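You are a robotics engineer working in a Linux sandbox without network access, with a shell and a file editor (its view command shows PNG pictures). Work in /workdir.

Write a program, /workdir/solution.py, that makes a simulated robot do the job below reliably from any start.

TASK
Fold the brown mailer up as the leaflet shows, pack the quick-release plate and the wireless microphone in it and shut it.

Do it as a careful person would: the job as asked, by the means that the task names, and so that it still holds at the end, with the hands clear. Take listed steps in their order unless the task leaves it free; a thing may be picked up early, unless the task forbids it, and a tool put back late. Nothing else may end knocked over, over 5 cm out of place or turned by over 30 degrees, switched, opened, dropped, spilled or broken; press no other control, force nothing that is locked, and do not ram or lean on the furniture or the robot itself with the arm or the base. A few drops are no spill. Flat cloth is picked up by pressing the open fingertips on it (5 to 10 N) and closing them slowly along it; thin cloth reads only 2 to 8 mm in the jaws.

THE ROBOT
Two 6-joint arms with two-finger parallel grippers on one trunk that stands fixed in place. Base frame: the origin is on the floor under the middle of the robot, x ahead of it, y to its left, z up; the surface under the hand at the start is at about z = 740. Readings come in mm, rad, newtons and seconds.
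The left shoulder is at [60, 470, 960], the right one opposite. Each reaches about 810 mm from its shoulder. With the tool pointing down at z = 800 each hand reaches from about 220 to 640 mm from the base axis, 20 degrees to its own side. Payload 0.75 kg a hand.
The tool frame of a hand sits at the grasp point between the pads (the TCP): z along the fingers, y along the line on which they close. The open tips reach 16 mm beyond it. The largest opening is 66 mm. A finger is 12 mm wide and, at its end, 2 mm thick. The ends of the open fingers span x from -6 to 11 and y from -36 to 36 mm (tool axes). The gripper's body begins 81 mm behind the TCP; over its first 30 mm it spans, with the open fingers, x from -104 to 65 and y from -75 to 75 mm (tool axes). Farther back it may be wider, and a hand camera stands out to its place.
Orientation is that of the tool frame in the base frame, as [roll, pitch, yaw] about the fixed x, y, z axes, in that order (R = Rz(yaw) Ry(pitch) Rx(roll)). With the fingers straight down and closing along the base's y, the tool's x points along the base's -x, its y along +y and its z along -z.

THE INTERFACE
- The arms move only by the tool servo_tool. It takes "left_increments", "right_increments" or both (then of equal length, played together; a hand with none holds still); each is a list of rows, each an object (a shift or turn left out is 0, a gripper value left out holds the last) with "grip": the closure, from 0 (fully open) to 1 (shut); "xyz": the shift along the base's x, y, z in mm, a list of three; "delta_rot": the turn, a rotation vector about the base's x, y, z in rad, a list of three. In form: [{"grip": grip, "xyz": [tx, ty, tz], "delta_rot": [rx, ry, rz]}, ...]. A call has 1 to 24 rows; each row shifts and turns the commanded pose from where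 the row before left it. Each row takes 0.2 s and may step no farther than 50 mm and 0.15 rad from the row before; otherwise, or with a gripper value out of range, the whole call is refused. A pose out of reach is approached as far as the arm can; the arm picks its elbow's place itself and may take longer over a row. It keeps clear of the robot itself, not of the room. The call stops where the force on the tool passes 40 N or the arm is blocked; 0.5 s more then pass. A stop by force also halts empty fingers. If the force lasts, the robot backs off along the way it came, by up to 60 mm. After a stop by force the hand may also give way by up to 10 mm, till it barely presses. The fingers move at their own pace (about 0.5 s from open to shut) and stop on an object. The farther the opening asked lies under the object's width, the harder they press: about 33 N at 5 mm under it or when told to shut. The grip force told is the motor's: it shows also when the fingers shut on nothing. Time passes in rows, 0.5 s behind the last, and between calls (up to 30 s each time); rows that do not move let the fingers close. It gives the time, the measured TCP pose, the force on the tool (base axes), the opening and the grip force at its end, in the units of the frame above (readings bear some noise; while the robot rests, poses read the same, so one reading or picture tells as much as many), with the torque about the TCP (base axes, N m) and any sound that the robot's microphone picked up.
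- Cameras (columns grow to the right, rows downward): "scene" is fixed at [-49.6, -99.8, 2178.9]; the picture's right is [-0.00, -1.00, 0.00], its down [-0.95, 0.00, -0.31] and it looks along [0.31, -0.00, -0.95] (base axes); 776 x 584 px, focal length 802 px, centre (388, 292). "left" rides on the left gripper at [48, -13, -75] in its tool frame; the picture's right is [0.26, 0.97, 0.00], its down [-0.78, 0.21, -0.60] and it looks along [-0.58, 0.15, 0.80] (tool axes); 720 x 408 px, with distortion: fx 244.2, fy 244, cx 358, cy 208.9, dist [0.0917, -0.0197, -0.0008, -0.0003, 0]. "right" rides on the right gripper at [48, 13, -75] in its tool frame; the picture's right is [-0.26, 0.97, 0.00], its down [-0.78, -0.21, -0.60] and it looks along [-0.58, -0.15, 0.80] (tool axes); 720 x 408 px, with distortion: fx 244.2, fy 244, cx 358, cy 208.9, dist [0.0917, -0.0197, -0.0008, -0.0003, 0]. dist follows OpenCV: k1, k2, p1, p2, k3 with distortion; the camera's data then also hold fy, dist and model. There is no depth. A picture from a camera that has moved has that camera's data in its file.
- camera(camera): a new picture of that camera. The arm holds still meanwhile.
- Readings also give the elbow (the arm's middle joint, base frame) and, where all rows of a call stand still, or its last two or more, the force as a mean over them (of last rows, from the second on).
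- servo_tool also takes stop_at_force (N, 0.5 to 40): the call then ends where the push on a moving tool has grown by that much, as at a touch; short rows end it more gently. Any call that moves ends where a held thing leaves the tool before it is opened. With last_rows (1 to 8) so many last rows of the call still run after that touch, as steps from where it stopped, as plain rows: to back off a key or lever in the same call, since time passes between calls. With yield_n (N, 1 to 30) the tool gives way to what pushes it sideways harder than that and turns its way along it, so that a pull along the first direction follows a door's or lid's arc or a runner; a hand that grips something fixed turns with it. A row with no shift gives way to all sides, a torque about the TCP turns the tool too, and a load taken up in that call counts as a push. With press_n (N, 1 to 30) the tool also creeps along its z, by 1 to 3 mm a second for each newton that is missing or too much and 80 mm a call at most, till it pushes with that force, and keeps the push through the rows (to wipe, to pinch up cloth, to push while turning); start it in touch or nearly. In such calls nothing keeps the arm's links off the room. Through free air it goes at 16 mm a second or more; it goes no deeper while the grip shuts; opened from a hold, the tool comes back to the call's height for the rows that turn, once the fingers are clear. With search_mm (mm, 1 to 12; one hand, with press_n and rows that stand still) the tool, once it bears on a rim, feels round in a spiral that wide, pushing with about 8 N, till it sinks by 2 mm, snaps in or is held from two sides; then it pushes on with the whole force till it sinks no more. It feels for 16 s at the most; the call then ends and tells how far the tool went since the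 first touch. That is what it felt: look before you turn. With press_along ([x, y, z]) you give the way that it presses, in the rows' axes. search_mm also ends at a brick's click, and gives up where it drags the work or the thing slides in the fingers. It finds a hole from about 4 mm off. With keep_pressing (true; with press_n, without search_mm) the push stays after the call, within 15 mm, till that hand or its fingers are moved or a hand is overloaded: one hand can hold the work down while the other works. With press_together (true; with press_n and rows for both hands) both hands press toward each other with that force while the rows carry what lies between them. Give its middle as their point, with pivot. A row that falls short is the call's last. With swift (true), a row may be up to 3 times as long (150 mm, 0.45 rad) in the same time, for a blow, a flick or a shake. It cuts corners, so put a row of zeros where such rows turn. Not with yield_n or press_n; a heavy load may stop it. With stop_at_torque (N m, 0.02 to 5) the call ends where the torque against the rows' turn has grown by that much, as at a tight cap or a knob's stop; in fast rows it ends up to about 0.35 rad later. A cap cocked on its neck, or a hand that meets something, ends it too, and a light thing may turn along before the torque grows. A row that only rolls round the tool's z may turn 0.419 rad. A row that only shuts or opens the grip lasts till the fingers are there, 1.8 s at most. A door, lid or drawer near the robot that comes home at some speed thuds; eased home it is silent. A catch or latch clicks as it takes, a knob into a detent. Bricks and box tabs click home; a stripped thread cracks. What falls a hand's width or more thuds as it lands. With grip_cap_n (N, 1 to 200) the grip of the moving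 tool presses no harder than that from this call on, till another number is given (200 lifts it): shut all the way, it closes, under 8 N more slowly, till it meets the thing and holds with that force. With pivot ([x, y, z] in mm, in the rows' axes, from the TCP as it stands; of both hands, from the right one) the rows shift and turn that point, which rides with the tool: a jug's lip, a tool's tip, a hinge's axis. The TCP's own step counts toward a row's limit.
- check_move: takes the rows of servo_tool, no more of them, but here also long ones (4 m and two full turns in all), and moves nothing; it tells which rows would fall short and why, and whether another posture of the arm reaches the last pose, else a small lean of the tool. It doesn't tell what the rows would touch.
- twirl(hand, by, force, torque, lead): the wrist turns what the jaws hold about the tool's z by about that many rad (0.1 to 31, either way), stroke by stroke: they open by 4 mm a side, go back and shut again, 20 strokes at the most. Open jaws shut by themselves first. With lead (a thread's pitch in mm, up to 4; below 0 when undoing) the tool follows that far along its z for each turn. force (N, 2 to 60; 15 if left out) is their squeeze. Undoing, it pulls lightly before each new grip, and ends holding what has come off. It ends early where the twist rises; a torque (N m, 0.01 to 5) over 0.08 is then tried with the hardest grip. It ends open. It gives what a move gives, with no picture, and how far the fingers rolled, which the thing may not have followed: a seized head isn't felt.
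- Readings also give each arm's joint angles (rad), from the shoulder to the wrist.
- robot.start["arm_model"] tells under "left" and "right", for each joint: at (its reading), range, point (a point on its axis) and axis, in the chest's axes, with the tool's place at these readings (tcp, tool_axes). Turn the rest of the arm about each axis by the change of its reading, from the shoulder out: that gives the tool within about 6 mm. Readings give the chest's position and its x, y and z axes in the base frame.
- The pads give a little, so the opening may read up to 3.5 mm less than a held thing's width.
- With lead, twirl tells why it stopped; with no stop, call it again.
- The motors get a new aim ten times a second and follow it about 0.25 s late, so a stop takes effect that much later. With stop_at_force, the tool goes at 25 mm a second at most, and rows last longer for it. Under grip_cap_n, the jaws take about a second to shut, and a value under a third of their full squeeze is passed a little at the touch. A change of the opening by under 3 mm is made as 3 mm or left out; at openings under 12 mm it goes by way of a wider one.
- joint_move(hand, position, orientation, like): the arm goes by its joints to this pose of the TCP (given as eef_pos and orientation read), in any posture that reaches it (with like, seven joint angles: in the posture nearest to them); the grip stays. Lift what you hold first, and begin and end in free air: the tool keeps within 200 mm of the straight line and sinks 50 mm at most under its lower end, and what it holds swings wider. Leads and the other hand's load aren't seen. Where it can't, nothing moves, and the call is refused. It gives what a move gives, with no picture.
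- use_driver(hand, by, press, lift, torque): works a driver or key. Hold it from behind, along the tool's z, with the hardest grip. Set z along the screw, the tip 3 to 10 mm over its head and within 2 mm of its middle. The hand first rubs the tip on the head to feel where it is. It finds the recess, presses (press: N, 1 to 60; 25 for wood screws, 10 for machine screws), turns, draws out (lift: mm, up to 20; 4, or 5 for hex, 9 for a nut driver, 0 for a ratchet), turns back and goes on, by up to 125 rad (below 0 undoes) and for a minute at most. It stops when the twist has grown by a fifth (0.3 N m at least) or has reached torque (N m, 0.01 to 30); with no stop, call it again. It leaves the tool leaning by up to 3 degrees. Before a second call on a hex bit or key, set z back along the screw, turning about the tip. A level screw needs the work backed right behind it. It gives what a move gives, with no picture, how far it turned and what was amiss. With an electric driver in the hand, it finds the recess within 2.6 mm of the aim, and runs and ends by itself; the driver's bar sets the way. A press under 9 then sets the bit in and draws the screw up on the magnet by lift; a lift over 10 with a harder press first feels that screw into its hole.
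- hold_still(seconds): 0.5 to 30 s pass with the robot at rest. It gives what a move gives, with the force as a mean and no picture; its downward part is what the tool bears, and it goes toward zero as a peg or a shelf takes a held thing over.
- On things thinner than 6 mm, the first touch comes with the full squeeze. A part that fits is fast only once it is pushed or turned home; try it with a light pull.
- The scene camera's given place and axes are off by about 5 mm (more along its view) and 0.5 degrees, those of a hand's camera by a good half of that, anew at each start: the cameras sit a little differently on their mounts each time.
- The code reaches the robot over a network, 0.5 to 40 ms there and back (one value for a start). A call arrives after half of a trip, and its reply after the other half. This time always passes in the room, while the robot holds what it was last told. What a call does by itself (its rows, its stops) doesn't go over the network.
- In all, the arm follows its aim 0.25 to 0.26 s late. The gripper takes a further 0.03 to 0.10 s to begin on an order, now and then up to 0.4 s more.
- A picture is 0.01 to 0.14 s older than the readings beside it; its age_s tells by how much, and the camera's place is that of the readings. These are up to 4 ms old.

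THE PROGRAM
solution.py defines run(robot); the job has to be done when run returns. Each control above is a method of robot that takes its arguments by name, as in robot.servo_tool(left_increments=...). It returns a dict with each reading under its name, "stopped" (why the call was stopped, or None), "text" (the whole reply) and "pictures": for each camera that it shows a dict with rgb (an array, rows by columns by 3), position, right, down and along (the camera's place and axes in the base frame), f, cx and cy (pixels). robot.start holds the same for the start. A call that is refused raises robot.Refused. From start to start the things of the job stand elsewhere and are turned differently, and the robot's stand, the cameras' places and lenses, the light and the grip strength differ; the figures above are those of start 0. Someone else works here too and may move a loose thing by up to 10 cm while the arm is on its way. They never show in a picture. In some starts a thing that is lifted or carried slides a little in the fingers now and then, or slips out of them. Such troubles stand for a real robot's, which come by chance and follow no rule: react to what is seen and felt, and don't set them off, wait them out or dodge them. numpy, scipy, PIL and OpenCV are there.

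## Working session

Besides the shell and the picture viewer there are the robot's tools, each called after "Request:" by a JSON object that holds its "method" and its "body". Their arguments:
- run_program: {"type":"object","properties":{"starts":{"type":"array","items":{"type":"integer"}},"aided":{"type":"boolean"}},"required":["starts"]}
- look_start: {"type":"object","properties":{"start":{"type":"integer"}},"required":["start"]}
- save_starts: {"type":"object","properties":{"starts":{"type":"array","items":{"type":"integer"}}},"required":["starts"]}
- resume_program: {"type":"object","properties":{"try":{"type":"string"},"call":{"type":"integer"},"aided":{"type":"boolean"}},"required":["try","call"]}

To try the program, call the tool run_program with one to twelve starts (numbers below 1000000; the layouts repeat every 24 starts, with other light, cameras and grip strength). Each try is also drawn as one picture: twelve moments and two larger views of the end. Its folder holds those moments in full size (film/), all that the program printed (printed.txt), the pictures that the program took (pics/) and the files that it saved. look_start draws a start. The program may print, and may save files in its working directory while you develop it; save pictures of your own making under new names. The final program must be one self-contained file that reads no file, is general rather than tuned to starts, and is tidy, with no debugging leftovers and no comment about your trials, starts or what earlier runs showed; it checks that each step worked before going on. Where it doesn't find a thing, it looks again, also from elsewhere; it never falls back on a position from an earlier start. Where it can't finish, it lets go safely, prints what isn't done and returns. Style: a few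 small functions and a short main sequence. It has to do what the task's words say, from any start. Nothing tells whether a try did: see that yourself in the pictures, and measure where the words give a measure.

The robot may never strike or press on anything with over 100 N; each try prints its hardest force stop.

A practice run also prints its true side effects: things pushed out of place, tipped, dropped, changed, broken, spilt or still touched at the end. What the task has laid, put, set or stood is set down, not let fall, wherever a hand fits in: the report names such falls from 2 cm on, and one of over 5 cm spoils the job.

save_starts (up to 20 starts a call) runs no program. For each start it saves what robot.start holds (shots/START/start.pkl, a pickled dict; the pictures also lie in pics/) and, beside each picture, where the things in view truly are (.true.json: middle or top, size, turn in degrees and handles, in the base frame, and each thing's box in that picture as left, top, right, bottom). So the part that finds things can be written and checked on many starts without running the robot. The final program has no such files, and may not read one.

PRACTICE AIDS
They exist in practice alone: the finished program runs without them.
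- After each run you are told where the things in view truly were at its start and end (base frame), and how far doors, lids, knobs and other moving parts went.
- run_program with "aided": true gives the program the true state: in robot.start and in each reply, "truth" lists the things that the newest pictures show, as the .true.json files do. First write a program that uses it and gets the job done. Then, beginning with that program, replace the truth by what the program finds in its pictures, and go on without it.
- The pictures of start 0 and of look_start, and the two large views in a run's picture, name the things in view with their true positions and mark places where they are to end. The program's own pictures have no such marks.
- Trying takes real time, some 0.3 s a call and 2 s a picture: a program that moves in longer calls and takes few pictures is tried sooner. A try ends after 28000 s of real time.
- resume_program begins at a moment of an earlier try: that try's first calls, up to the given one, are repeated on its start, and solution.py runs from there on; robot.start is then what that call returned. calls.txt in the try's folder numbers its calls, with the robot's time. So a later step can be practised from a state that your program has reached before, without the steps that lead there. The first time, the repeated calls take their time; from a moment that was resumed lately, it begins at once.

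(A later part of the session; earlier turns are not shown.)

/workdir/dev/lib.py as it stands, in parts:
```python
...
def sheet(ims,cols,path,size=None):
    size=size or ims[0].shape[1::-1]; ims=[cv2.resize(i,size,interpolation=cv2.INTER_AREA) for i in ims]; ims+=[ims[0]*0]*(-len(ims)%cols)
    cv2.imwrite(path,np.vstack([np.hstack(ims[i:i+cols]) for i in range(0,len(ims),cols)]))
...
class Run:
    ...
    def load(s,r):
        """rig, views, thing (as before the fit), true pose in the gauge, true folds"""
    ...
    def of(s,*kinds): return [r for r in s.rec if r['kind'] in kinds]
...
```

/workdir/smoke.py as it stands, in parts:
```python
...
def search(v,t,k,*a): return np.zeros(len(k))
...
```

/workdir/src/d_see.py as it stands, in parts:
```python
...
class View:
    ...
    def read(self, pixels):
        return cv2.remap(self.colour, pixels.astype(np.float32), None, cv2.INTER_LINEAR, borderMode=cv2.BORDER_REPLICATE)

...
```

Request:
{"method": "run_program", "body": {"starts": [91,135,115,159,139,146,152,154], "aided": true}}

```text
start 91: the program ran to its end; ended at 718 s after 471 calls; force stops 0; side effects: none; picture: runs/078_start91/film.png
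truly, at the start (base frame, mm): brown mailer middle [411.0, -49.0, 741.0], turned 138.0 degrees; quick-release plate middle [476.0, 329.0, 748.0], turned 112.0 degrees; brown mailer inside top [409.0, -52.0, 743.0], turned 138.0 degrees; wireless microphone middle [406.0, -409.0, 749.0], turned 137.0 degrees; brown mailer right front ear middle [383.0, 101.0, 741.0], turned to -0.0 degrees (shut 90.0, open 0.0); brown mailer right wall top middle [290.0, 62.0, 741.0], turned to 0.0 degrees (shut 90.0, open 0.0); brown mailer right inner wall middle [264.0, 85.0, 741.0], turned to 0.0 degrees (shut 90.0, open 0.0); brown mailer left lid wing middle [368.0, -261.0, 741.0], turned to 0.0 degrees (shut 90.0, open 0.0); brown mailer right outer wall middle [315.0, 38.0, 741.0], turned to 0.0 degrees (shut 90.0, open 0.0); brown mailer left back ear middle [440.0, -199.0, 741.0], turned to 0.0 degrees (shut 90.0, open 0.0); brown mailer lid middle [287.0, -186.0, 741.0], turned to -0.0 degrees (shut 90.0, open 0.0); brown mailer back wall middle [349.0, -118.0, 741.0], turned to -0.0 degrees (shut 90.0, open 0.0); brown mailer right back ear middle [259.0, -34.0, 741.0], turned to 0.0 degrees (shut 90.0, open 0.0); brown mailer front wall middle [474.0, 19.0, 741.0], turned to 0.0 degrees (shut 90.0, open 0.0); brown mailer tuck flap middle [228.0, -250.0, 741.0], turned to -0.0 degrees (shut 90.0, open 0.0); brown mailer left outer wall middle [507.0, -137.0, 741.0], turned to 0.0 degrees (shut 90.0, open 0.0)
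truly, at the end (base frame, mm): brown mailer middle [399.0, 14.0, 741.0], turned -93.0 degrees; quick-release plate middle [401.0, 432.0, 748.0], turned 147.0 degrees; brown mailer inside top [403.0, 14.0, 743.0], turned -93.0 degrees; wireless microphone middle [408.0, -430.0, 749.0], turned -147.0 degrees; brown mailer left front ear middle [360.0, 114.0, 779.0], turned to 85.7 degrees (shut 90.0, open 0.0); brown mailer right lid wing middle [507.0, -103.0, 853.0], turned to 0.2 degrees (shut 90.0, open 0.0); brown mailer right inner wall middle [393.0, -93.0, 809.0], turned to 66.4 degrees (shut 90.0, open 0.0); brown mailer left lid wing middle [521.0, 118.0, 853.0], turned to -0.3 degrees (shut 90.0, open 0.0); brown mailer right outer wall middle [392.0, -103.0, 767.0], turned to 52.8 degrees (shut 90.0, open 0.0); brown mailer left back ear middle [455.0, 109.0, 780.0], turned to 83.9 degrees (shut 90.0, open 0.0); brown mailer right back ear middle [443.0, -87.0, 780.0], turned to 83.0 degrees (shut 90.0, open 0.0); brown mailer left inner wall middle [411.0, 210.0, 756.0], turned to 24.9 degrees (shut 90.0, open 0.0); brown mailer front wall middle [328.0, 18.0, 771.0], turned to 71.5 degrees (shut 90.0, open 0.0); brown mailer left outer wall middle [407.0, 144.0, 742.0], turned to 0.7 degrees (shut 90.0, open 0.0); brown mailer left wall top middle [409.0, 179.0, 742.0], turned to 0.7 degrees (shut 90.0, open 0.0); brown mailer tuck flap middle [552.0, 5.0, 931.0], turned to 0.1 degrees (shut 90.0, open 0.0)
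truly, parts that move: brown mailer right front ear turns from 90 (shut) to 0 (open) degrees: -0 at the start, -16.6 to 171.3 on the way, 87.1 at the end; brown mailer right wall top turns from 90 (shut) to 0 (open) degrees: 0 at the start, -0.3 to 77.3 on the way, 40.3 at the end; brown mailer right inner wall turns from 90 (shut) to 0 (open) degrees: 0 at the start, 0 to 111.5 on the way, 66.4 at the end; brown mailer left lid wing turns from 90 (shut) to 0 (open) degrees: 0 at the start, -0.3 to 1.3 on the way, -0.3 at the end; brown mailer right outer wall turns from 90 (shut) to 0 (open) degrees: 0 at the start, 0 to 95.1 on the way, 52.8 at the end; brown mailer left back ear turns from 90 (shut) to 0 (open) degrees: 0 at the start, -17.1 to 166 on the way, 83.9 at the end; brown mailer lid turns from 90 (shut) to 0 (open) degrees: -0 at the start, -0.8 to 0.2 on the way, -0.7 at the end; brown mailer back wall turns from 90 (shut) to 0 (open) degrees: -0 at the start, -0.3 to 138.7 on the way, 64.8 at the end

start 135: the program ran to its end; ended at 641 s after 409 calls; force stops 1, the hardest at 40 N; side effects: none; picture: runs/078_start135/film.png
truly, at the start (base frame, mm): brown mailer middle [337.0, 22.0, 741.0], turned 162.0 degrees; quick-release plate middle [407.0, 220.0, 748.0], turned -65.0 degrees; brown mailer inside top [335.0, 18.0, 743.0], turned 162.0 degrees; wireless microphone middle [481.0, -379.0, 749.0], turned -29.0 degrees; brown mailer left lid wing middle [384.0, -189.0, 741.0], turned to 0.0 degrees (shut 90.0, open 0.0); brown mailer left back ear middle [425.0, -103.0, 741.0], turned to 0.0 degrees (shut 90.0, open 0.0); brown mailer lid middle [279.0, -154.0, 741.0], turned to -0.0 degrees (shut 90.0,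 open 0.0); brown mailer tuck flap middle [252.0, -237.0, 741.0], turned to -0.0 degrees (shut 90.0, open 0.0); brown mailer back wall middle [308.0, -67.0, 741.0], turned to -0.0 degrees (shut 90.0, open 0.0); brown mailer left outer wall middle [460.0, -19.0, 741.0], turned to 0.0 degrees (shut 90.0, open 0.0); brown mailer left wall top middle [493.0, -29.0, 741.0], turned to 0.0 degrees (shut 90.0, open 0.0); brown mailer left inner wall middle [526.0, -40.0, 741.0], turned to 0.0 degrees (shut 90.0, open 0.0); brown mailer right outer wall middle [213.0, 62.0, 741.0], turned to 0.0 degrees (shut 90.0, open 0.0); brown mailer right front ear middle [249.0, 147.0, 741.0], turned to -0.0 degrees (shut 90.0, open 0.0); brown mailer front wall middle [366.0, 110.0, 741.0], turned to 0.0 degrees (shut 90.0, open 0.0); brown mailer right wall top middle [180.0, 73.0, 741.0], turned to 0.0 degrees (shut 90.0, open 0.0)
truly, at the end (base frame, mm): brown mailer middle [404.0, 17.0, 741.0], turned -90.0 degrees; quick-release plate middle [396.0, 428.0, 748.0], turned -32.0 degrees; brown mailer inside top [408.0, 17.0, 743.0], turned -90.0 degrees; wireless microphone middle [403.0, -432.0, 749.0], turned 33.0 degrees; brown mailer left inner wall middle [405.0, 213.0, 755.0], turned to 24.7 degrees (shut 90.0, open 0.0); brown mailer right inner wall middle [404.0, -181.0, 753.0], turned to 18.7 degrees (shut 90.0, open 0.0); brown mailer left wall top middle [405.0, 181.0, 742.0], turned to 0.8 degrees (shut 90.0, open 0.0); brown mailer right front ear middle [356.0, -80.0, 780.0], turned to 86.0 degrees (shut 90.0, open 0.0); brown mailer left front ear middle [356.0, 113.0, 780.0], turned to 86.2 degrees (shut 90.0, open 0.0); brown mailer right wall top middle [404.0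, -148.0, 742.0], turned to 1.2 degrees (shut 90.0, open 0.0); brown mailer left outer wall middle [405.0, 147.0, 742.0], turned to 0.3 degrees (shut 90.0, open 0.0); brown mailer right outer wall middle [404.0, -113.0, 742.0], turned to 0.5 degrees (shut 90.0, open 0.0); brown mailer right back ear middle [459.0, -81.0, 782.0], turned to 84.0 degrees (shut 90.0, open 0.0); brown mailer right lid wing middle [532.0, -94.0, 846.0], turned to 0.2 degrees (shut 90.0, open 0.0); brown mailer left back ear middle [459.0, 115.0, 782.0], turned to 82.7 degrees (shut 90.0, open 0.0); brown mailer left lid wing middle [533.0, 127.0, 846.0], turned to 0.3 degrees (shut 90.0, open 0.0)
truly, parts that move: brown mailer left lid wing turns from 90 (shut) to 0 (open) degrees: 0 at the start, 0 to 0.4 on the way, 0.3 at the end; brown mailer left back ear turns from 90 (shut) to 0 (open) degrees: 0 at the start, -16.7 to 164.1 on the way, 82.7 at the end; brown mailer lid turns from 90 (shut) to 0 (open) degrees: -0 at the start, -0.5 to 0.4 on the way, -0.3 at the end; brown mailer tuck flap turns from 90 (shut) to 0 (open) degrees: -0 at the start, -0 to 0.6 on the way, 0.5 at the end; brown mailer back wall turns from 90 (shut) to 0 (open) degrees: -0 at the start, -0.4 to 137.9 on the way, 57.8 at the end; brown mailer left outer wall turns from 90 (shut) to 0 (open) degrees: 0 at the start, -0.2 to 0.6 on the way, 0.3 at the end; brown mailer left wall top turns from 90 (shut) to 0 (open) degrees: 0 at the start, 0 to 11.6 on the way, 0.8 at the end; brown mailer left inner wall turns from 90 (shut) to 0 (open) degrees: 0 at the start, 0 to 56.1 on the way, 24.7 at the end
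Backing off: stopped in row 4 (left hand): the force on the tool passed its limit at 40 N (the readings are from after the stop); the commanded pose is now the measured one

start 115: the program ran to its end; ended at 681 s after 432 calls; force stops 0; side effects: none; picture: runs/078_start115/film.png
truly, at the start (base frame, mm): brown mailer middle [411.0, -49.0, 741.0], turned 138.0 degrees; quick-release plate middle [476.0, 329.0, 748.0], turned 112.0 degrees; brown mailer inside top [409.0, -52.0, 743.0], turned 138.0 degrees; wireless microphone middle [407.0, -409.0, 749.0], turned 137.0 degrees; brown mailer right front ear middle [383.0, 101.0, 741.0], turned to -0.0 degrees (shut 90.0, open 0.0); brown mailer right outer wall middle [315.0, 39.0, 741.0], turned to 0.0 degrees (shut 90.0, open 0.0); brown mailer right wall top middle [290.0, 62.0, 741.0], turned to 0.0 degrees (shut 90.0, open 0.0); brown mailer right inner wall middle [264.0, 85.0, 741.0], turned to 0.0 degrees (shut 90.0, open 0.0); brown mailer right back ear middle [259.0, -34.0, 741.0], turned to 0.0 degrees (shut 90.0, open 0.0); brown mailer left lid wing middle [368.0, -260.0, 741.0], turned to 0.0 degrees (shut 90.0, open 0.0); brown mailer front wall middle [474.0, 19.0, 741.0], turned to 0.0 degrees (shut 90.0, open 0.0); brown mailer lid middle [287.0, -185.0, 741.0], turned to -0.0 degrees (shut 90.0, open 0.0); brown mailer left back ear middle [440.0, -199.0, 741.0], turned to 0.0 degrees (shut 90.0, open 0.0); brown mailer back wall middle [349.0, -118.0, 741.0], turned to -0.0 degrees (shut 90.0, open 0.0); brown mailer tuck flap middle [228.0, -250.0, 741.0], turned to -0.0 degrees (shut 90.0, open 0.0); brown mailer left outer wall middle [507.0, -137.0,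 741.0], turned to 0.0 degrees (shut 90.0, open 0.0)
truly, at the end (base frame, mm): brown mailer middle [398.0, 6.0, 741.0], turned -90.0 degrees; quick-release plate middle [398.0, 432.0, 748.0], turned 147.0 degrees; brown mailer inside top [402.0, 6.0, 743.0], turned -90.0 degrees; wireless microphone middle [405.0, -431.0, 749.0], turned -147.0 degrees; brown mailer left lid wing middle [466.0, 116.0, 865.0], turned to 0.5 degrees (shut 90.0, open 0.0); brown mailer tuck flap middle [471.0, 6.0, 952.0], turned to 0.3 degrees (shut 90.0, open 0.0); brown mailer left front ear middle [362.0, 102.0, 773.0], turned to 86.8 degrees (shut 90.0, open 0.0); brown mailer right lid wing middle [466.0, -104.0, 865.0], turned to 0.2 degrees (shut 90.0, open 0.0); brown mailer lid middle [466.0, 6.0, 864.0], turned to -0.5 degrees (shut 90.0, open 0.0); brown mailer left back ear middle [433.0, 104.0, 773.0], turned to 84.2 degrees (shut 90.0, open 0.0); brown mailer left inner wall middle [397.0, 202.0, 754.0], turned to 21.9 degrees (shut 90.0, open 0.0); brown mailer left wall top middle [397.0, 171.0, 742.0], turned to 0.8 degrees (shut 90.0, open 0.0); brown mailer left outer wall middle [398.0, 136.0, 742.0], turned to 0.5 degrees (shut 90.0, open 0.0); brown mailer right wall top middle [398.0, -89.0, 805.0], turned to 79.0 degrees (shut 90.0, open 0.0); brown mailer front wall middle [335.0, 6.0, 773.0], turned to 87.1 degrees (shut 90.0, open 0.0); brown mailer right outer wall middle [398.0, -93.0, 773.0], turned to 89.6 degrees (shut 90.0, open 0.0)
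truly, parts that move: brown mailer right front ear turns from 90 (shut) to 0 (open) degrees: -0 at the start, -16.7 to 169.8 on the way, 89.5 at the end; brown mailer right outer wall turns from 90 (shut) to 0 (open) degrees: 0 at the start, -0.3 to 94.5 on the way, 89.6 at the end; brown mailer right wall top turns from 90 (shut) to 0 (open) degrees: 0 at the start, -0.1 to 92.7 on the way, 79 at the end; brown mailer right inner wall turns from 90 (shut) to 0 (open) degrees: 0 at the start, 0 to 108.1 on the way, 100.2 at the end; brown mailer right back ear turns from 90 (shut) to 0 (open) degrees: 0 at the start, -17.3 to 165.1 on the way, 89.5 at the end; brown mailer left lid wing turns from 90 (shut) to 0 (open) degrees: 0 at the start, 0 to 0.5 on the way, 0.5 at the end; brown mailer front wall turns from 90 (shut) to 0 (open) degrees: 0 at the start, -0.1 to 139.2 on the way, 87.1 at the end; brown mailer lid turns from 90 (shut) to 0 (open) degrees: -0 at the start, -0.8 to 0.7 on the way, -0.5 at the end

start 159: the program ran to its end; ended at 681 s after 445 calls; force stops 0; side effects: none; picture: runs/078_start159/film.png
truly, at the start (base frame, mm): brown mailer middle [337.0, 22.0, 741.0], turned 162.0 degrees; quick-release plate middle [407.0, 220.0, 748.0], turned -65.0 degrees; brown mailer inside top [335.0, 18.0, 743.0], turned 162.0 degrees; wireless microphone middle [481.0, -379.0, 749.0], turned -28.0 degrees; brown mailer left lid wing middle [384.0, -189.0, 741.0], turned to 0.0 degrees (shut 90.0, open 0.0); brown mailer front wall middle [366.0, 110.0, 741.0], turned to 0.0 degrees (shut 90.0, open 0.0); brown mailer left back ear middle [425.0, -103.0, 741.0], turned to 0.0 degrees (shut 90.0, open 0.0); brown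 mailer right front ear middle [249.0, 147.0, 741.0], turned to -0.0 degrees (shut 90.0, open 0.0); brown mailer lid middle [279.0, -154.0, 741.0], turned to -0.0 degrees (shut 90.0, open 0.0); brown mailer back wall middle [308.0, -67.0, 741.0], turned to -0.0 degrees (shut 90.0, open 0.0); brown mailer right outer wall middle [213.0, 62.0, 741.0], turned to 0.0 degrees (shut 90.0, open 0.0); brown mailer tuck flap middle [252.0, -237.0, 741.0], turned to -0.0 degrees (shut 90.0, open 0.0); brown mailer right wall top middle [180.0, 73.0, 741.0], turned to 0.0 degrees (shut 90.0, open 0.0); brown mailer left front ear middle [482.0, 71.0, 741.0], turned to -0.0 degrees (shut 90.0, open 0.0); brown mailer left outer wall middle [460.0, -18.0, 741.0], turned to 0.0 degrees (shut 90.0, open 0.0); brown mailer left wall top middle [493.0, -29.0, 741.0], turned to 0.0 degrees (shut 90.0, open 0.0)
truly, at the end (base frame, mm): brown mailer middle [400.0, 10.0, 741.0], turned -92.0 degrees; quick-release plate middle [400.0, 432.0, 748.0], turned -31.0 degrees; brown mailer inside top [404.0, 10.0, 743.0], turned -92.0 degrees; wireless microphone middle [405.0, -433.0, 749.0], turned 33.0 degrees; brown mailer left lid wing middle [471.0, 119.0, 865.0], turned to 0.3 degrees (shut 90.0, open 0.0); brown mailer tuck flap middle [472.0, 8.0, 952.0], turned to 0.5 degrees (shut 90.0, open 0.0); brown mailer left front ear middle [369.0, 107.0, 772.0], turned to 87.6 degrees (shut 90.0, open 0.0); brown mailer lid middle [468.0, 8.0, 864.0], turned to -0.6 degrees (shut 90.0, open 0.0); brown mailer right lid wing middle [464.0, -102.0, 865.0], turned to 0.7 degrees (shut 90.0, open 0.0); brown mailer left back ear middle [438.0, 107.0, 773.0], turned to 84.0 degrees (shut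 90.0, open 0.0); brown mailer left inner wall middle [405.0, 207.0, 754.0], turned to 22.6 degrees (shut 90.0, open 0.0); brown mailer left outer wall middle [404.0, 140.0, 742.0], turned to 0.2 degrees (shut 90.0, open 0.0); brown mailer left wall top middle [405.0, 175.0, 742.0], turned to 0.8 degrees (shut 90.0, open 0.0); brown mailer front wall middle [339.0, 12.0, 773.0], turned to 90.1 degrees (shut 90.0, open 0.0); brown mailer right wall top middle [397.0, -85.0, 805.0], turned to 80.6 degrees (shut 90.0, open 0.0); brown mailer right outer wall middle [397.0, -88.0, 773.0], turned to 89.6 degrees (shut 90.0, open 0.0)
truly, parts that move: brown mailer left lid wing turns from 90 (shut) to 0 (open) degrees: 0 at the start, 0 to 0.3 on the way, 0.3 at the end; brown mailer front wall turns from 90 (shut) to 0 (open) degrees: 0 at the start, 0 to 138.9 on the way, 90.1 at the end; brown mailer left back ear turns from 90 (shut) to 0 (open) degrees: 0 at the start, -17.3 to 165.7 on the way, 84 at the end; brown mailer right front ear turns from 90 (shut) to 0 (open) degrees: -0 at the start, -16.9 to 170.5 on the way, 89.6 at the end; brown mailer lid turns from 90 (shut) to 0 (open) degrees: -0 at the start, -0.9 to 0.1 on the way, -0.6 at the end; brown mailer back wall turns from 90 (shut) to 0 (open) degrees: -0 at the start, -0.2 to 138.6 on the way, 87.5 at the end; brown mailer right outer wall turns from 90 (shut) to 0 (open) degrees: 0 at the start, 0 to 94.3 on the way, 89.6 at the end; brown mailer tuck flap turns from 90 (shut) to 0 (open) degrees: -0 at the start, -0 to 0.6 on the way, 0.5 at the end

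start 139: the program ran to its end; ended at 663 s after 428 calls; force stops 0; side effects: none; picture: runs/078_start139/film.png
truly, at the start (base frame, mm): brown mailer middle [411.0, -49.0, 741.0], turned 138.0 degrees; quick-release plate middle [476.0, 329.0, 748.0], turned 112.0 degrees; brown mailer inside top [409.0, -52.0, 743.0], turned 138.0 degrees; wireless microphone middle [406.0, -409.0, 749.0], turned 137.0 degrees; brown mailer right front ear middle [383.0, 101.0, 741.0], turned to -0.0 degrees (shut 90.0, open 0.0); brown mailer right outer wall middle [315.0, 38.0, 741.0], turned to 0.0 degrees (shut 90.0, open 0.0); brown mailer right wall top middle [290.0, 62.0, 741.0], turned to 0.0 degrees (shut 90.0, open 0.0); brown mailer right inner wall middle [264.0, 85.0, 741.0], turned to 0.0 degrees (shut 90.0, open 0.0); brown mailer front wall middle [474.0, 19.0, 741.0], turned to 0.0 degrees (shut 90.0, open 0.0); brown mailer left lid wing middle [368.0, -261.0, 741.0], turned to 0.0 degrees (shut 90.0, open 0.0); brown mailer right back ear middle [259.0, -34.0, 741.0], turned to 0.0 degrees (shut 90.0, open 0.0); brown mailer lid middle [287.0, -186.0, 741.0], turned to -0.0 degrees (shut 90.0, open 0.0); brown mailer left back ear middle [440.0, -199.0, 741.0], turned to 0.0 degrees (shut 90.0, open 0.0); brown mailer back wall middle [349.0, -118.0, 741.0], turned to -0.0 degrees (shut 90.0, open 0.0); brown mailer tuck flap middle [228.0, -250.0, 741.0], turned to -0.0 degrees (shut 90.0, open 0.0); brown mailer left front ear middle [564.0, -64.0, 741.0], turned to -0.0 degrees (shut 90.0, open 0.0)
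truly, at the end (base frame, mm): brown mailer middle [403.0, 3.0, 741.0], turned -89.0 degrees; quick-release plate middle [397.0, 431.0, 748.0], turned 147.0 degrees; brown mailer inside top [407.0, 3.0, 743.0], turned -89.0 degrees; wireless microphone middle [409.0, -431.0, 749.0], turned -147.0 degrees; brown mailer left lid wing middle [469.0, 115.0, 865.0], turned to 0.4 degrees (shut 90.0, open 0.0); brown mailer tuck flap middle [476.0, 4.0, 952.0], turned to 0.3 degrees (shut 90.0, open 0.0); brown mailer right lid wing middle [473.0, -106.0, 865.0], turned to 0.2 degrees (shut 90.0, open 0.0); brown mailer left front ear middle [367.0, 99.0, 772.0], turned to 87.0 degrees (shut 90.0, open 0.0); brown mailer lid middle [471.0, 4.0, 864.0], turned to -0.5 degrees (shut 90.0, open 0.0); brown mailer left back ear middle [437.0, 102.0, 773.0], turned to 83.3 degrees (shut 90.0, open 0.0); brown mailer left inner wall middle [400.0, 200.0, 755.0], turned to 23.5 degrees (shut 90.0, open 0.0); brown mailer right wall top middle [404.0, -92.0, 805.0], turned to 80.9 degrees (shut 90.0, open 0.0); brown mailer left wall top middle [401.0, 168.0, 742.0], turned to 0.9 degrees (shut 90.0, open 0.0); brown mailer left outer wall middle [401.0, 133.0, 742.0], turned to 0.4 degrees (shut 90.0, open 0.0); brown mailer right outer wall middle [404.0, -95.0, 773.0], turned to 89.6 degrees (shut 90.0, open 0.0); brown mailer front wall middle [341.0, 2.0, 773.0], turned to 88.7 degrees (shut 90.0, open 0.0)
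truly, parts that move: brown mailer right front ear turns from 90 (shut) to 0 (open) degrees: -0 at the start, -16.4 to 170.6 on the way, 89.5 at the end; brown mailer right outer wall turns from 90 (shut) to 0 (open) degrees: 0 at the start, 0 to 94.8 on the way, 89.6 at the end; brown mailer right wall top turns from 90 (shut) to 0 (open) degrees: 0 at the start, 0 to 96.7 on the way, 80.9 at the end; brown mailer right inner wall turns from 90 (shut) to 0 (open) degrees: 0 at the start, 0 to 105.7 on the way, 98.3 at the end; brown mailer front wall turns from 90 (shut) to 0 (open) degrees: 0 at the start, -0.9 to 138.7 on the way, 88.7 at the end; brown mailer left lid wing turns from 90 (shut) to 0 (open) degrees: 0 at the start, 0 to 0.4 on the way, 0.4 at the end; brown mailer right back ear turns from 90 (shut) to 0 (open) degrees: 0 at the start, -17 to 164 on the way, 89.5 at the end; brown mailer lid turns from 90 (shut) to 0 (open) degrees: -0 at the start, -0.6 to 0.1 on the way, -0.5 at the end

start 146: the program ran to its end; ended at 596 s after 390 calls; force stops 0; side effects: none; picture: runs/078_start146/film.png
truly, at the start (base frame, mm): brown mailer middle [321.0, -17.0, 741.0], turned -107.0 degrees; quick-release plate middle [441.0, 317.0, 748.0], turned -82.0 degrees; brown mailer inside top [325.0, -18.0, 743.0], turned -107.0 degrees; wireless microphone middle [457.0, -281.0, 749.0], turned 89.0 degrees; brown mailer right back ear middle [372.0, -161.0, 741.0], turned to 0.0 degrees (shut 90.0, open 0.0); brown mailer right lid wing middle [465.0, -178.0, 741.0], turned to 0.0 degrees (shut 90.0, open 0.0); brown mailer right wall top middle [272.0, -174.0, 741.0], turned to 0.0 degrees (shut 90.0, open 0.0); brown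 mailer right outer wall middle [282.0, -141.0, 741.0], turned to 0.0 degrees (shut 90.0, open 0.0); brown mailer right inner wall middle [261.0, -207.0, 741.0], turned to 0.0 degrees (shut 90.0, open 0.0); brown mailer back wall middle [410.0, -45.0, 741.0], turned to -0.0 degrees (shut 90.0, open 0.0); brown mailer lid middle [497.0, -72.0, 741.0], turned to -0.0 degrees (shut 90.0, open 0.0); brown mailer right front ear middle [197.0, -106.0, 741.0], turned to -0.0 degrees (shut 90.0, open 0.0); brown mailer left front ear middle [271.0, 128.0, 741.0], turned to -0.0 degrees (shut 90.0, open 0.0); brown mailer tuck flap middle [581.0, -98.0, 741.0], turned to -0.0 degrees (shut 90.0, open 0.0); brown mailer left outer wall middle [360.0, 107.0, 741.0], turned to 0.0 degrees (shut 90.0, open 0.0); brown mailer front wall middle [233.0, 11.0, 741.0], turned to 0.0 degrees (shut 90.0, open 0.0)
truly, at the end (base frame, mm): brown mailer middle [394.0, 1.0, 741.0], turned -91.0 degrees; quick-release plate middle [393.0, 434.0, 748.0], turned 148.0 degrees; brown mailer inside top [398.0, 1.0, 743.0], turned -91.0 degrees; wireless microphone middle [394.0, -430.0, 749.0], turned -148.0 degrees; brown mailer left lid wing middle [461.0, 111.0, 865.0], turned to 0.1 degrees (shut 90.0, open 0.0); brown mailer tuck flap middle [464.0, 1.0, 952.0], turned to -0.0 degrees (shut 90.0, open 0.0); brown mailer right lid wing middle [459.0, -110.0, 865.0], turned to 1.1 degrees (shut 90.0, open 0.0); brown mailer left front ear middle [360.0, 99.0, 773.0], turned to 85.9 degrees (shut 90.0, open 0.0); brown mailer lid middle [460.0, 1.0, 864.0], turned to -0.2 degrees (shut 90.0, open 0.0); brown mailer left back ear middle [430.0, 98.0, 773.0], turned to 84.8 degrees (shut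 90.0, open 0.0); brown mailer left inner wall middle [396.0, 198.0, 754.0], turned to 22.0 degrees (shut 90.0, open 0.0); brown mailer right wall top middle [393.0, -94.0, 805.0], turned to 80.3 degrees (shut 90.0, open 0.0); brown mailer left wall top middle [396.0, 166.0, 742.0], turned to 0.8 degrees (shut 90.0, open 0.0); brown mailer left outer wall middle [395.0, 131.0, 742.0], turned to 0.4 degrees (shut 90.0, open 0.0); brown mailer right outer wall middle [393.0, -97.0, 773.0], turned to 89.6 degrees (shut 90.0, open 0.0); brown mailer right back ear middle [428.0, -94.0, 773.0], turned to 89.5 degrees (shut 90.0, open 0.0)
truly, parts that move: brown mailer right back ear turns from 90 (shut) to 0 (open) degrees: 0 at the start, -16.8 to 162.6 on the way, 89.5 at the end; brown mailer right lid wing turns from 90 (shut) to 0 (open) degrees: 0 at the start, 0 to 1.4 on the way, 1.1 at the end; brown mailer right wall top turns from 90 (shut) to 0 (open) degrees: 0 at the start, 0 to 98.1 on the way, 80.3 at the end; brown mailer right outer wall turns from 90 (shut) to 0 (open) degrees: 0 at the start, -0.1 to 94.2 on the way, 89.6 at the end; brown mailer right inner wall turns from 90 (shut) to 0 (open) degrees: 0 at the start, 0 to 110.7 on the way, 98.9 at the end; brown mailer back wall turns from 90 (shut) to 0 (open) degrees: -0 at the start, -0.2 to 138.7 on the way, 87.9 at the end; brown mailer lid turns from 90 (shut) to 0 (open) degrees: -0 at the start, -0.4 to 0.2 on the way, -0.2 at the end; brown mailer right front ear turns from 90 (shut) to 0 (open) degrees: -0 at the start, -16.7 to 169 on the way, 89.5 at the end

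start 152: the program ran to its end; ended at 756 s after 504 calls; force stops 0; side effects: none; picture: runs/078_start152/film.png
truly, at the start (base frame, mm): brown mailer middle [442.0, -37.0, 741.0], turned 134.0 degrees; quick-release plate middle [502.0, 281.0, 748.0], turned 161.0 degrees; brown mailer inside top [440.0, -40.0, 743.0], turned 134.0 degrees; wireless microphone middle [451.0, -497.0, 749.0], turned -141.0 degrees; brown mailer right inner wall middle [304.0, 106.0, 741.0], turned to 0.0 degrees (shut 90.0, open 0.0); brown mailer right wall top middle [328.0, 82.0, 741.0], turned to 0.0 degrees (shut 90.0, open 0.0); brown mailer lid middle [310.0, -165.0, 741.0], turned to -0.0 degrees (shut 90.0, open 0.0); brown mailer right outer wall middle [352.0, 57.0, 741.0], turned to 0.0 degrees (shut 90.0, open 0.0); brown mailer right back ear middle [291.0, -13.0, 741.0], turned to 0.0 degrees (shut 90.0, open 0.0); brown mailer tuck flap middle [247.0, -226.0, 741.0], turned to -0.0 degrees (shut 90.0, open 0.0); brown mailer back wall middle [375.0, -102.0, 741.0], turned to -0.0 degrees (shut 90.0, open 0.0); brown mailer left lid wing middle [386.0, -245.0, 741.0], turned to 0.0 degrees (shut 90.0, open 0.0); brown mailer right lid wing middle [232.0, -87.0, 741.0], turned to 0.0 degrees (shut 90.0, open 0.0); brown mailer right front ear middle [423.0, 115.0, 741.0], turned to -0.0 degrees (shut 90.0, open 0.0); brown mailer left back ear middle [462.0, -189.0, 741.0], turned to 0.0 degrees (shut 90.0, open 0.0); brown mailer front wall middle [509.0, 28.0, 741.0], turned to 0.0 degrees (shut 90.0, open 0.0)
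truly, at the end (base frame, mm): brown mailer middle [402.0, 2.0, 741.0], turned -93.0 degrees; quick-release plate middle [401.0, 426.0, 748.0], turned 148.0 degrees; brown mailer inside top [406.0, 2.0, 743.0], turned -93.0 degrees; wireless microphone middle [406.0, -435.0, 749.0], turned -145.0 degrees; brown mailer left lid wing middle [475.0, 109.0, 865.0], turned to 0.4 degrees (shut 90.0, open 0.0); brown mailer tuck flap middle [474.0, -2.0, 952.0], turned to 0.3 degrees (shut 90.0, open 0.0); brown mailer right lid wing middle [463.0, -112.0, 865.0], turned to 0.1 degrees (shut 90.0, open 0.0); brown mailer left front ear middle [372.0, 101.0, 773.0], turned to 86.3 degrees (shut 90.0, open 0.0); brown mailer lid middle [469.0, -2.0, 864.0], turned to -0.4 degrees (shut 90.0, open 0.0); brown mailer left back ear middle [443.0, 98.0, 773.0], turned to 83.2 degrees (shut 90.0, open 0.0); brown mailer left inner wall middle [413.0, 199.0, 753.0], turned to 21.4 degrees (shut 90.0, open 0.0); brown mailer left wall top middle [411.0, 167.0, 742.0], turned to 0.8 degrees (shut 90.0, open 0.0); brown mailer left outer wall middle [409.0, 132.0, 742.0], turned to 0.0 degrees (shut 90.0, open 0.0); brown mailer right wall top middle [396.0, -93.0, 805.0], turned to 80.8 degrees (shut 90.0, open 0.0); brown mailer front wall middle [339.0, 6.0, 773.0], turned to 87.8 degrees (shut 90.0, open 0.0); brown mailer right back ear middle [432.0, -95.0, 773.0], turned to 89.5 degrees (shut 90.0, open 0.0)
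truly, parts that move: brown mailer right inner wall turns from 90 (shut) to 0 (open) degrees: 0 at the start, 0 to 107.8 on the way, 98.4 at the end; brown mailer right wall top turns from 90 (shut) to 0 (open) degrees: 0 at the start, -0.3 to 97.8 on the way, 80.8 at the end; brown mailer lid turns from 90 (shut) to 0 (open) degrees: -0 at the start, -0.4 to 0.2 on the way, -0.4 at the end; brown mailer right outer wall turns from 90 (shut) to 0 (open) degrees: 0 at the start, -0.2 to 91.7 on the way, 89.6 at the end; brown mailer right back ear turns from 90 (shut) to 0 (open) degrees: 0 at the start, -16.8 to 164.6 on the way, 89.5 at the end; brown mailer tuck flap turns from 90 (shut) to 0 (open) degrees: -0 at the start, -0 to 0.4 on the way, 0.3 at the end; brown mailer back wall turns from 90 (shut) to 0 (open) degrees: -0 at the start, -0.3 to 139.2 on the way, 87.3 at the end; brown mailer left lid wing turns from 90 (shut) to 0 (open) degrees: 0 at the start, 0 to 1 on the way, 0.4 at the end
Backing off: the item is not in the fingers

start 154: the program ran to its end; ended at 750 s after 471 calls; force stops 0; side effects: none; picture: runs/078_start154/film.png
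truly, at the start (base frame, mm): brown mailer middle [388.0, 63.0, 741.0], turned 155.0 degrees; quick-release plate middle [549.0, 282.0, 748.0], turned -150.0 degrees; brown mailer inside top [386.0, 59.0, 743.0], turned 155.0 degrees; wireless microphone middle [430.0, -253.0, 749.0], turned -131.0 degrees; brown mailer left lid wing middle [409.0, -152.0, 741.0], turned to 0.0 degrees (shut 90.0, open 0.0); brown mailer lid middle [310.0, -104.0, 741.0], turned to -0.0 degrees (shut 90.0, open 0.0); brown mailer left back ear middle [460.0, -72.0, 741.0], turned to 0.0 degrees (shut 90.0, open 0.0); brown mailer tuck flap middle [272.0, -183.0, 741.0], turned to -0.0 degrees (shut 90.0, open 0.0); brown mailer front wall middle [427.0, 147.0, 741.0], turned to 0.0 degrees (shut 90.0, open 0.0); brown mailer right front ear middle [316.0, 198.0, 741.0], turned to -0.0 degrees (shut 90.0, open 0.0); brown mailer back wall middle [348.0, -21.0, 741.0], turned to -0.0 degrees (shut 90.0, open 0.0); brown mailer left outer wall middle [506.0, 8.0, 741.0], turned to 0.0 degrees (shut 90.0, open 0.0); brown mailer right lid wing middle [209.0, -58.0, 741.0], turned to 0.0 degrees (shut 90.0, open 0.0); brown mailer left wall top middle [537.0, -7.0, 741.0], turned to 0.0 degrees (shut 90.0, open 0.0); brown mailer left front ear middle [538.0, 94.0, 741.0], turned to -0.0 degrees (shut 90.0, open 0.0); brown mailer left inner wall middle [568.0, -21.0, 741.0], turned to 0.0 degrees (shut 90.0, open 0.0)
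truly, at the end (base frame, mm): brown mailer middle [397.0, 2.0, 741.0], turned -91.0 degrees; quick-release plate middle [395.0, 428.0, 748.0], turned 148.0 degrees; brown mailer inside top [401.0, 2.0, 743.0], turned -91.0 degrees; wireless microphone middle [397.0, -435.0, 749.0], turned -148.0 degrees; brown mailer left lid wing middle [474.0, 111.0, 865.0], turned to 0.3 degrees (shut 90.0, open 0.0); brown mailer right lid wing middle [471.0, -110.0, 865.0], turned to 0.3 degrees (shut 90.0, open 0.0); brown mailer tuck flap middle [483.0, 1.0, 951.0], turned to 0.2 degrees (shut 90.0, open 0.0); brown mailer left front ear middle [361.0, 99.0, 775.0], turned to 86.5 degrees (shut 90.0, open 0.0); brown mailer right wall top middle [396.0, -94.0, 805.0], turned to 78.4 degrees (shut 90.0, open 0.0); brown mailer right outer wall middle [396.0, -97.0, 773.0], turned to 89.6 degrees (shut 90.0, open 0.0); brown mailer lid middle [473.0, 1.0, 864.0], turned to -0.7 degrees (shut 90.0, open 0.0); brown mailer right back ear middle [433.0, -94.0, 775.0], turned to 89.5 degrees (shut 90.0, open 0.0); brown mailer right inner wall middle [396.0, -90.0, 775.0], turned to 100.8 degrees (shut 90.0, open 0.0); brown mailer left back ear middle [436.0, 99.0, 775.0], turned to 83.7 degrees (shut 90.0, open 0.0); brown mailer right front ear middle [358.0, -93.0, 775.0], turned to 89.5 degrees (shut 90.0, open 0.0); brown mailer left inner wall middle [399.0, 198.0, 755.0], turned to 22.4 degrees (shut 90.0, open 0.0)
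truly, parts that move: brown mailer left lid wing turns from 90 (shut) to 0 (open) degrees: 0 at the start, 0 to 0.3 on the way, 0.3 at the end; brown mailer lid turns from 90 (shut) to 0 (open) degrees: -0 at the start, -0.8 to 0.3 on the way, -0.7 at the end; brown mailer left back ear turns from 90 (shut) to 0 (open) degrees: 0 at the start, -16.7 to 164.8 on the way, 83.7 at the end; brown mailer tuck flap turns from 90 (shut) to 0 (open) degrees: -0 at the start, -0 to 0.2 on the way, 0.2 at the end; brown mailer front wall turns from 90 (shut) to 0 (open) degrees: 0 at the start, -0.9 to 139.1 on the way, 83.6 at the end; brown mailer right front ear turns from 90 (shut) to 0 (open) degrees: -0 at the start, -16.4 to 171.8 on the way, 89.5 at the end; brown mailer back wall turns from 90 (shut) to 0 (open) degrees: -0 at the start, -0.3 to 139.2 on the way, 83.7 at the end; brown mailer left outer wall turns from 90 (shut) to 0 (open) degrees: 0 at the start, -0.2 to 0.6 on the way, 0.4 at the end
```

```bash
cd /workdir; for s in 91 135 115 159 139 146 152 154; do echo == $s; sed -n '/# lockR/,$p' runs/078_start$s/log.txt | python3 -c "
import sys,re
o=''
for l in sys.stdin:
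    l=l.rstrip()
    g=lambda k:(re.search(r' r%s(-?\d+)'%k,l) or [0,'0'])[1]
    if 'roll_over' in l: o=l.split()[3]
    elif 'pic' in l: print('  ',l.split()[1],o,g('o'),g('t'),g('i'),l.split(' F ')[-1])
    elif 'close_side' in l: print('  close',l.split()[3],g('o'),g('t'),g('i'))
    elif '!' in l or 'SNAG' in l or 'hold_floor' in l: print(l[:110])
"; done
```

```text
== 91
    . 420 hold_floor l[-4,1,3]
   116 r[-3,1,-2] 88 1 22 [-9.0, -8.5, 5.1]
   119 r[-2,2,-3] 90 3 23 [8.7, 9.6, -3.9]
   122 r[-6,10,-1] 91 6 24 [-7.7, -13.7, 3.2]
   125 r[-5,11,1] 92 28 32 [-4.4, -15.6, 9.4]
   128 r[-5,10,2] 92 67 30 [-5.9, -14.3, 11.6]
   131 r[-3,9,8] 92 74 29 [-8.4, -13.4, 15.8]
  close r[-1,8,3]w8.6 90 69 111
  close r[-1,5,2]w8.4 90 68 112
== 135
    . 401 hold_floor l[-3,2,1]
   ! 405 stopped in row 4 (left hand): the force on the tool passed its limit a
  SNAG roll_first_side stopped in row 4 (left hand): the force on the tool passed its limit at 40 N (the readi
== 115
    . 383 hold_floor l[-2,1,2]
   106 r[-2,0,-2] 90 4 24 [-9.1, -10.8, 4.0]
   109 r[-1,2,2] 91 6 32 [7.4, 8.5, -1.2]
   112 r[-4,7,1] 92 20 43 [-5.9, -16.6, 6.7]
   115 r[-9,12,-1] 91 49 43 [-3.8, -11.7, 6.4]
   118 r[-10,10,-4] 91 69 43 [-4.5, -11.7, 5.6]
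   121 r[-7,5,-5]w41.3 87 86 43 [-7.2, -10.6, 4.9]
  close r[1,4,3]w8.8 90 72 108
  close r[2,4,5]w8.8 90 79 101
   ! 427  click, click
== 159
    . 400 hold_floor l[-3,1,3]
   111 r[-2,2,-1] 90 3 23 [-6.9, -8.2, 3.5]
   114 r[-2,3,2] 90 6 31 [6.9, 9.0, -2.6]
   117 r[-4,9,2]w42.9 90 19 42 [-5.7, -14.1, 5.6]
   120 r[-9,14,-1] 90 48 42 [-2.8, -10.8, 6.4]
   123 r[-9,12,-2] 90 66 42 [-4.6, -10.9, 6.4]
   126 r[-7,7,-4]w41.1 87 87 41 [-5.8, -9.1, 4.5]
  close r[0,5,6]w8.9 90 70 110
   ! 440  click, click
== 139
    . 383 hold_floor l[-3,0,2]
   106 r[-2,1,-2] 90 1 23 [-9.5, -8.1, 4.3]
   109 r[-3,2,0] 90 4 26 [9.4, 9.5, -3.3]
   112 r[-4,6,0]w42.6 90 18 40 [-6.3, -15.0, 6.2]
   115 r[-9,12,-1] 90 48 40 [-4.2, -12.3, 6.1]
   118 r[-9,10,-3] 90 69 40 [-5.9, -11.8, 6.5]
   121 r[-8,5,-4] 87 88 40 [-6.9, -9.4, 4.6]
  close r[0,5,4]w8.6 90 74 106
   ! 423  click, click
== 146
    . 345 hold_floor l[-2,0,2]
   96 r[-3,2,-2] 90 2 23 [-8.9, -8.8, 2.9]
   99 r[-2,3,0] 90 4 26 [8.8, 9.3, -3.5]
   102 r[-4,8,0]w42.9 90 24 39 [-5.2, -15.6, 7.1]
   105 r[-9,14,-1] 90 52 41 [-2.9, -9.6, 5.9]
   108 r[-9,12,-3] 90 71 41 [-5.2, -10.3, 5.8]
   111 r[-7,6,-4] 87 85 45 [-5.7, -8.7, 5.5]
  close r[1,5,5]w8.6 90 69 111
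   ! 385  click, click
== 152
    . 459 hold_floor l[-2,0,1]
   132 r[-1,1,-2] 90 1 23 [-7.6, -7.4, 3.9]
   135 r[-2,3,1] 90 4 26 [6.0, 8.1, -3.4]
   138 r[-3,10,1] 90 15 40 [-6.4, -13.8, 6.5]
   141 r[-5,13,0] 90 47 41 [-2.4, -11.2, 6.6]
   144 r[-6,11,-2] 90 68 41 [-2.2, -9.2, 6.7]
   147 r[-7,6,-3]w41.4 87 86 44 [-4.3, -6.8, 5.1]
  close r[2,6,5]w8.9 90 72 108
   ! 499  click, click
== 154
    . 420 hold_floor l[-2,1,2]
   116 r[-2,1,-2] 90 6 28 [-10.6, -8.9, 4.9]
   119 r[-2,3,3] 91 8 36 [7.0, 8.2, -1.9]
   122 r[-4,10,2] 92 21 47 [-4.4, -11.7, 6.5]
   125 r[-9,14,-2] 92 44 48 [-3.1, -10.2, 5.1]
   128 r[-10,11,-4] 91 60 48 [-6.0, -10.0, 6.4]
   131 r[-7,6,-3] 90 78 47 [-7.3, -8.2, 3.4]
  close r[0,3,1]w8.8 90 70 110
  close r[0,3,3]w9.0 90 76 104
```

```bash
cd /workdir && tail -12 runs/078_start135/log.txt | cut -c1-200; tail -14 runs/078_start135/calls.txt | cut -c1-260; ls runs/078_start135/ runs/078_start135/film; ls runs/078_start91/pics | tail -12; cat dev/lib.py
```

```text
    . 385 pry l[5,6,6] r[6,-8,4] 
    . 386 pry l[0,-2,1] r[-1,1,-1] 
  look 0.48 at (400 4 -90.3)  err [0.8 -1.0 -0.1] F66 lfe86 lbe83 lo1(4) lt1 li25(19) rfe86 rbe84 rt1 ri18
# lockR call 398 t 617.1
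    . 401 hold_floor l[-3,2,1] 
    . 404 raise_side r[1,-10,-3] 
   ! 405 stopped in row 4 (left hand): the force on the tool passed its limit a 
    . 405 raise_side r[0,0,0] 
  SNAG roll_first_side stopped in row 4 (left hand): the force on the tool passed its limit at 40 N (the readings
    . 406 withdraw l[3,-4,8] 
    . 408 withdraw r[-2,-2,-2] 
END call 409 t 641.4
392 615.1 s camera
393 617.1 s joint_move
394 617.2 s camera
395 621.7 s joint_move
396 623.6 s servo_tool
397 626.4 s servo_tool
398 628.2 s joint_move
399 629.8 s servo_tool
400 631.5 s servo_tool
401 632.8 s servo_tool
402 635.1 s servo_tool
403 637.3 s servo_tool
404 639.4 s servo_tool
405 641.4 s servo_tool
runs/078_start135/:
back.pkl
calls.txt
earsL.pkl
earsR.pkl
film
film.png
front.pkl
inner.pkl
line.pkl
lockR.pkl
log.txt
parkL.pkl
parkR.pkl
pics
printed.txt
rec.pkl
solution.py
start.pkl
survey.pkl
touch.pkl

runs/078_start135/film:
00_0s.png
01_39s.png
02_77s.png
03_105s.png
04_140s.png
05_196s.png
06_259s.png
07_346s.png
08_430s.png
09_485s.png
10_567s.png
11_641s.png
493_scene.json
493_scene.png
495_right.json
495_right.png
496_left.json
496_left.png
497_scene.json
497_scene.png
500_scene.json
500_scene.png
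504_scene.json
504_scene.png
import pickle,sys,time,glob,os
exec(''.join(open(f).read() for f in sorted(glob.glob('/workdir/src/[a-d]_*.py'))))
np.set_printoptions(suppress=True,precision=1,linewidth=170)
sys.path.insert(0,'/workdir/dev'); from flat import blankpose
class Fake:
    def __init__(s,start): s.start=start
    def camera(s,camera): return dict(pictures={camera:s.next})
def views_of(rig,log):
    out=[]
    for L in log:
        rig.robot.next=L['picture']
        for h,q in L['q'].items(): rig.arms[h].q=q
        out.append(View(rig,L['camera'])); out[-1].name=L['camera']
    return out
def draw(view,things,scale=1):
    im=cv2.resize(view.picture['rgb'][...,::-1],None,fx=scale,fy=scale,interpolation=cv2.INTER_CUBIC)
    for t in things:
        e=view.edges(t,2)
        for p,s in zip(e.pixels,e.strength.max(1) if len(e.pixels) else []): cv2.circle(im,tuple(np.int32(((p+.5)*scale-.5)*16).tolist()),16,(0,200,0) if s>.08 else (0,0,255),-1,shift=4)
    return im
def sheet(ims,cols,path,size=None):
    size=size or ims[0].shape[1::-1]; ims=[cv2.resize(i,size,interpolation=cv2.INTER_AREA) for i in ims]; ims+=[ims[0]*0]*(-len(ims)%cols)
    cv2.imwrite(path,np.vstack([np.hstack(ims[i:i+cols]) for i in range(0,len(ims),cols)]))
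def things():
    b,i=make_things(); return b,i['left'],i['right']
exec(open('/workdir/dev/tru.py').read()); import cam
class Run:
    def __init__(s,name):
        s.name=name; s.dir=d='/workdir/runs/'+name; s.rec=pickle.load(open(d+'/rec.pkl','rb')); s.start=pickle.load(open(d+'/start.pkl','rb')); s.files=[f for f in sorted(glob.glob(d+'/pics/*.png'),key=lambda f:int(f.split('/')[-1].split('_')[0])) if '/000_' not in f]
    def load(s,r):
        """rig, views, thing (as before the fit), true pose in the gauge, true folds"""
        if isinstance(r,int): r=s.rec[r]
        rig=Rig(Fake(s.start)); rig.post.errors=r['post'].copy(); rig.certainty=r['certainty']
        for h,a in rig.arms.items(): a.errors=r['errors'][h].copy(); a.rise=r['rise'][h]
        V=views_of(rig,[dict(v,picture=cam.load(s.files[v['pic']-1])) for v in r['views']]); th=[t for t in things() if t.name==r['name']][0]; th.pose[:]=r['pose']; th.folds.update(r['folds']); T=r['T']
        if 'mailer' in th.name: p=true_pose(T)
        else: t=T.get(th.name[4:].replace('micro','wireless micro')); p=t and np.r_[t['centre'][:2],np.radians(t['yaw'])]
        return rig,V,th,None if p is None else gauged(r['G'],p),true_folds(T)
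    def of(s,*kinds): return [r for r in s.rec if r['kind'] in kinds]
def crop(view,thing,size=60,scale=3,dots=True):
    im=draw(view,[thing] if dots else [],scale); c=np.int32(view.project(np.r_[thing.pose[:2],749][None])[0]*scale); s=size*scale
    return cv2.getRectSubPix(im,(2*s,2*s),(float(c[0]),float(c[1])))
```

```bash
cd /workdir && export OMP_NUM_THREADS=1 OPENBLAS_NUM_THREADS=1 && cat > t31.py <<'EOF'
exec(open('dev/lib.py').read())
ims=[]
for s in ('91','115','154'):
    R=Run('078_start'+s)
    for r in R.of('roll')[:3]:
        rig,V,th,p,F=R.load(r); im=V[0].picture['rgb'][...,::-1]; ims.append(cv2.resize(im[130:330,220:500],None,fx=1.5,fy=1.5,interpolation=cv2.INTER_CUBIC))
sheet(ims,3,'v/a.png')
EOF
python3 t31.py
```

```text
(no output)
```

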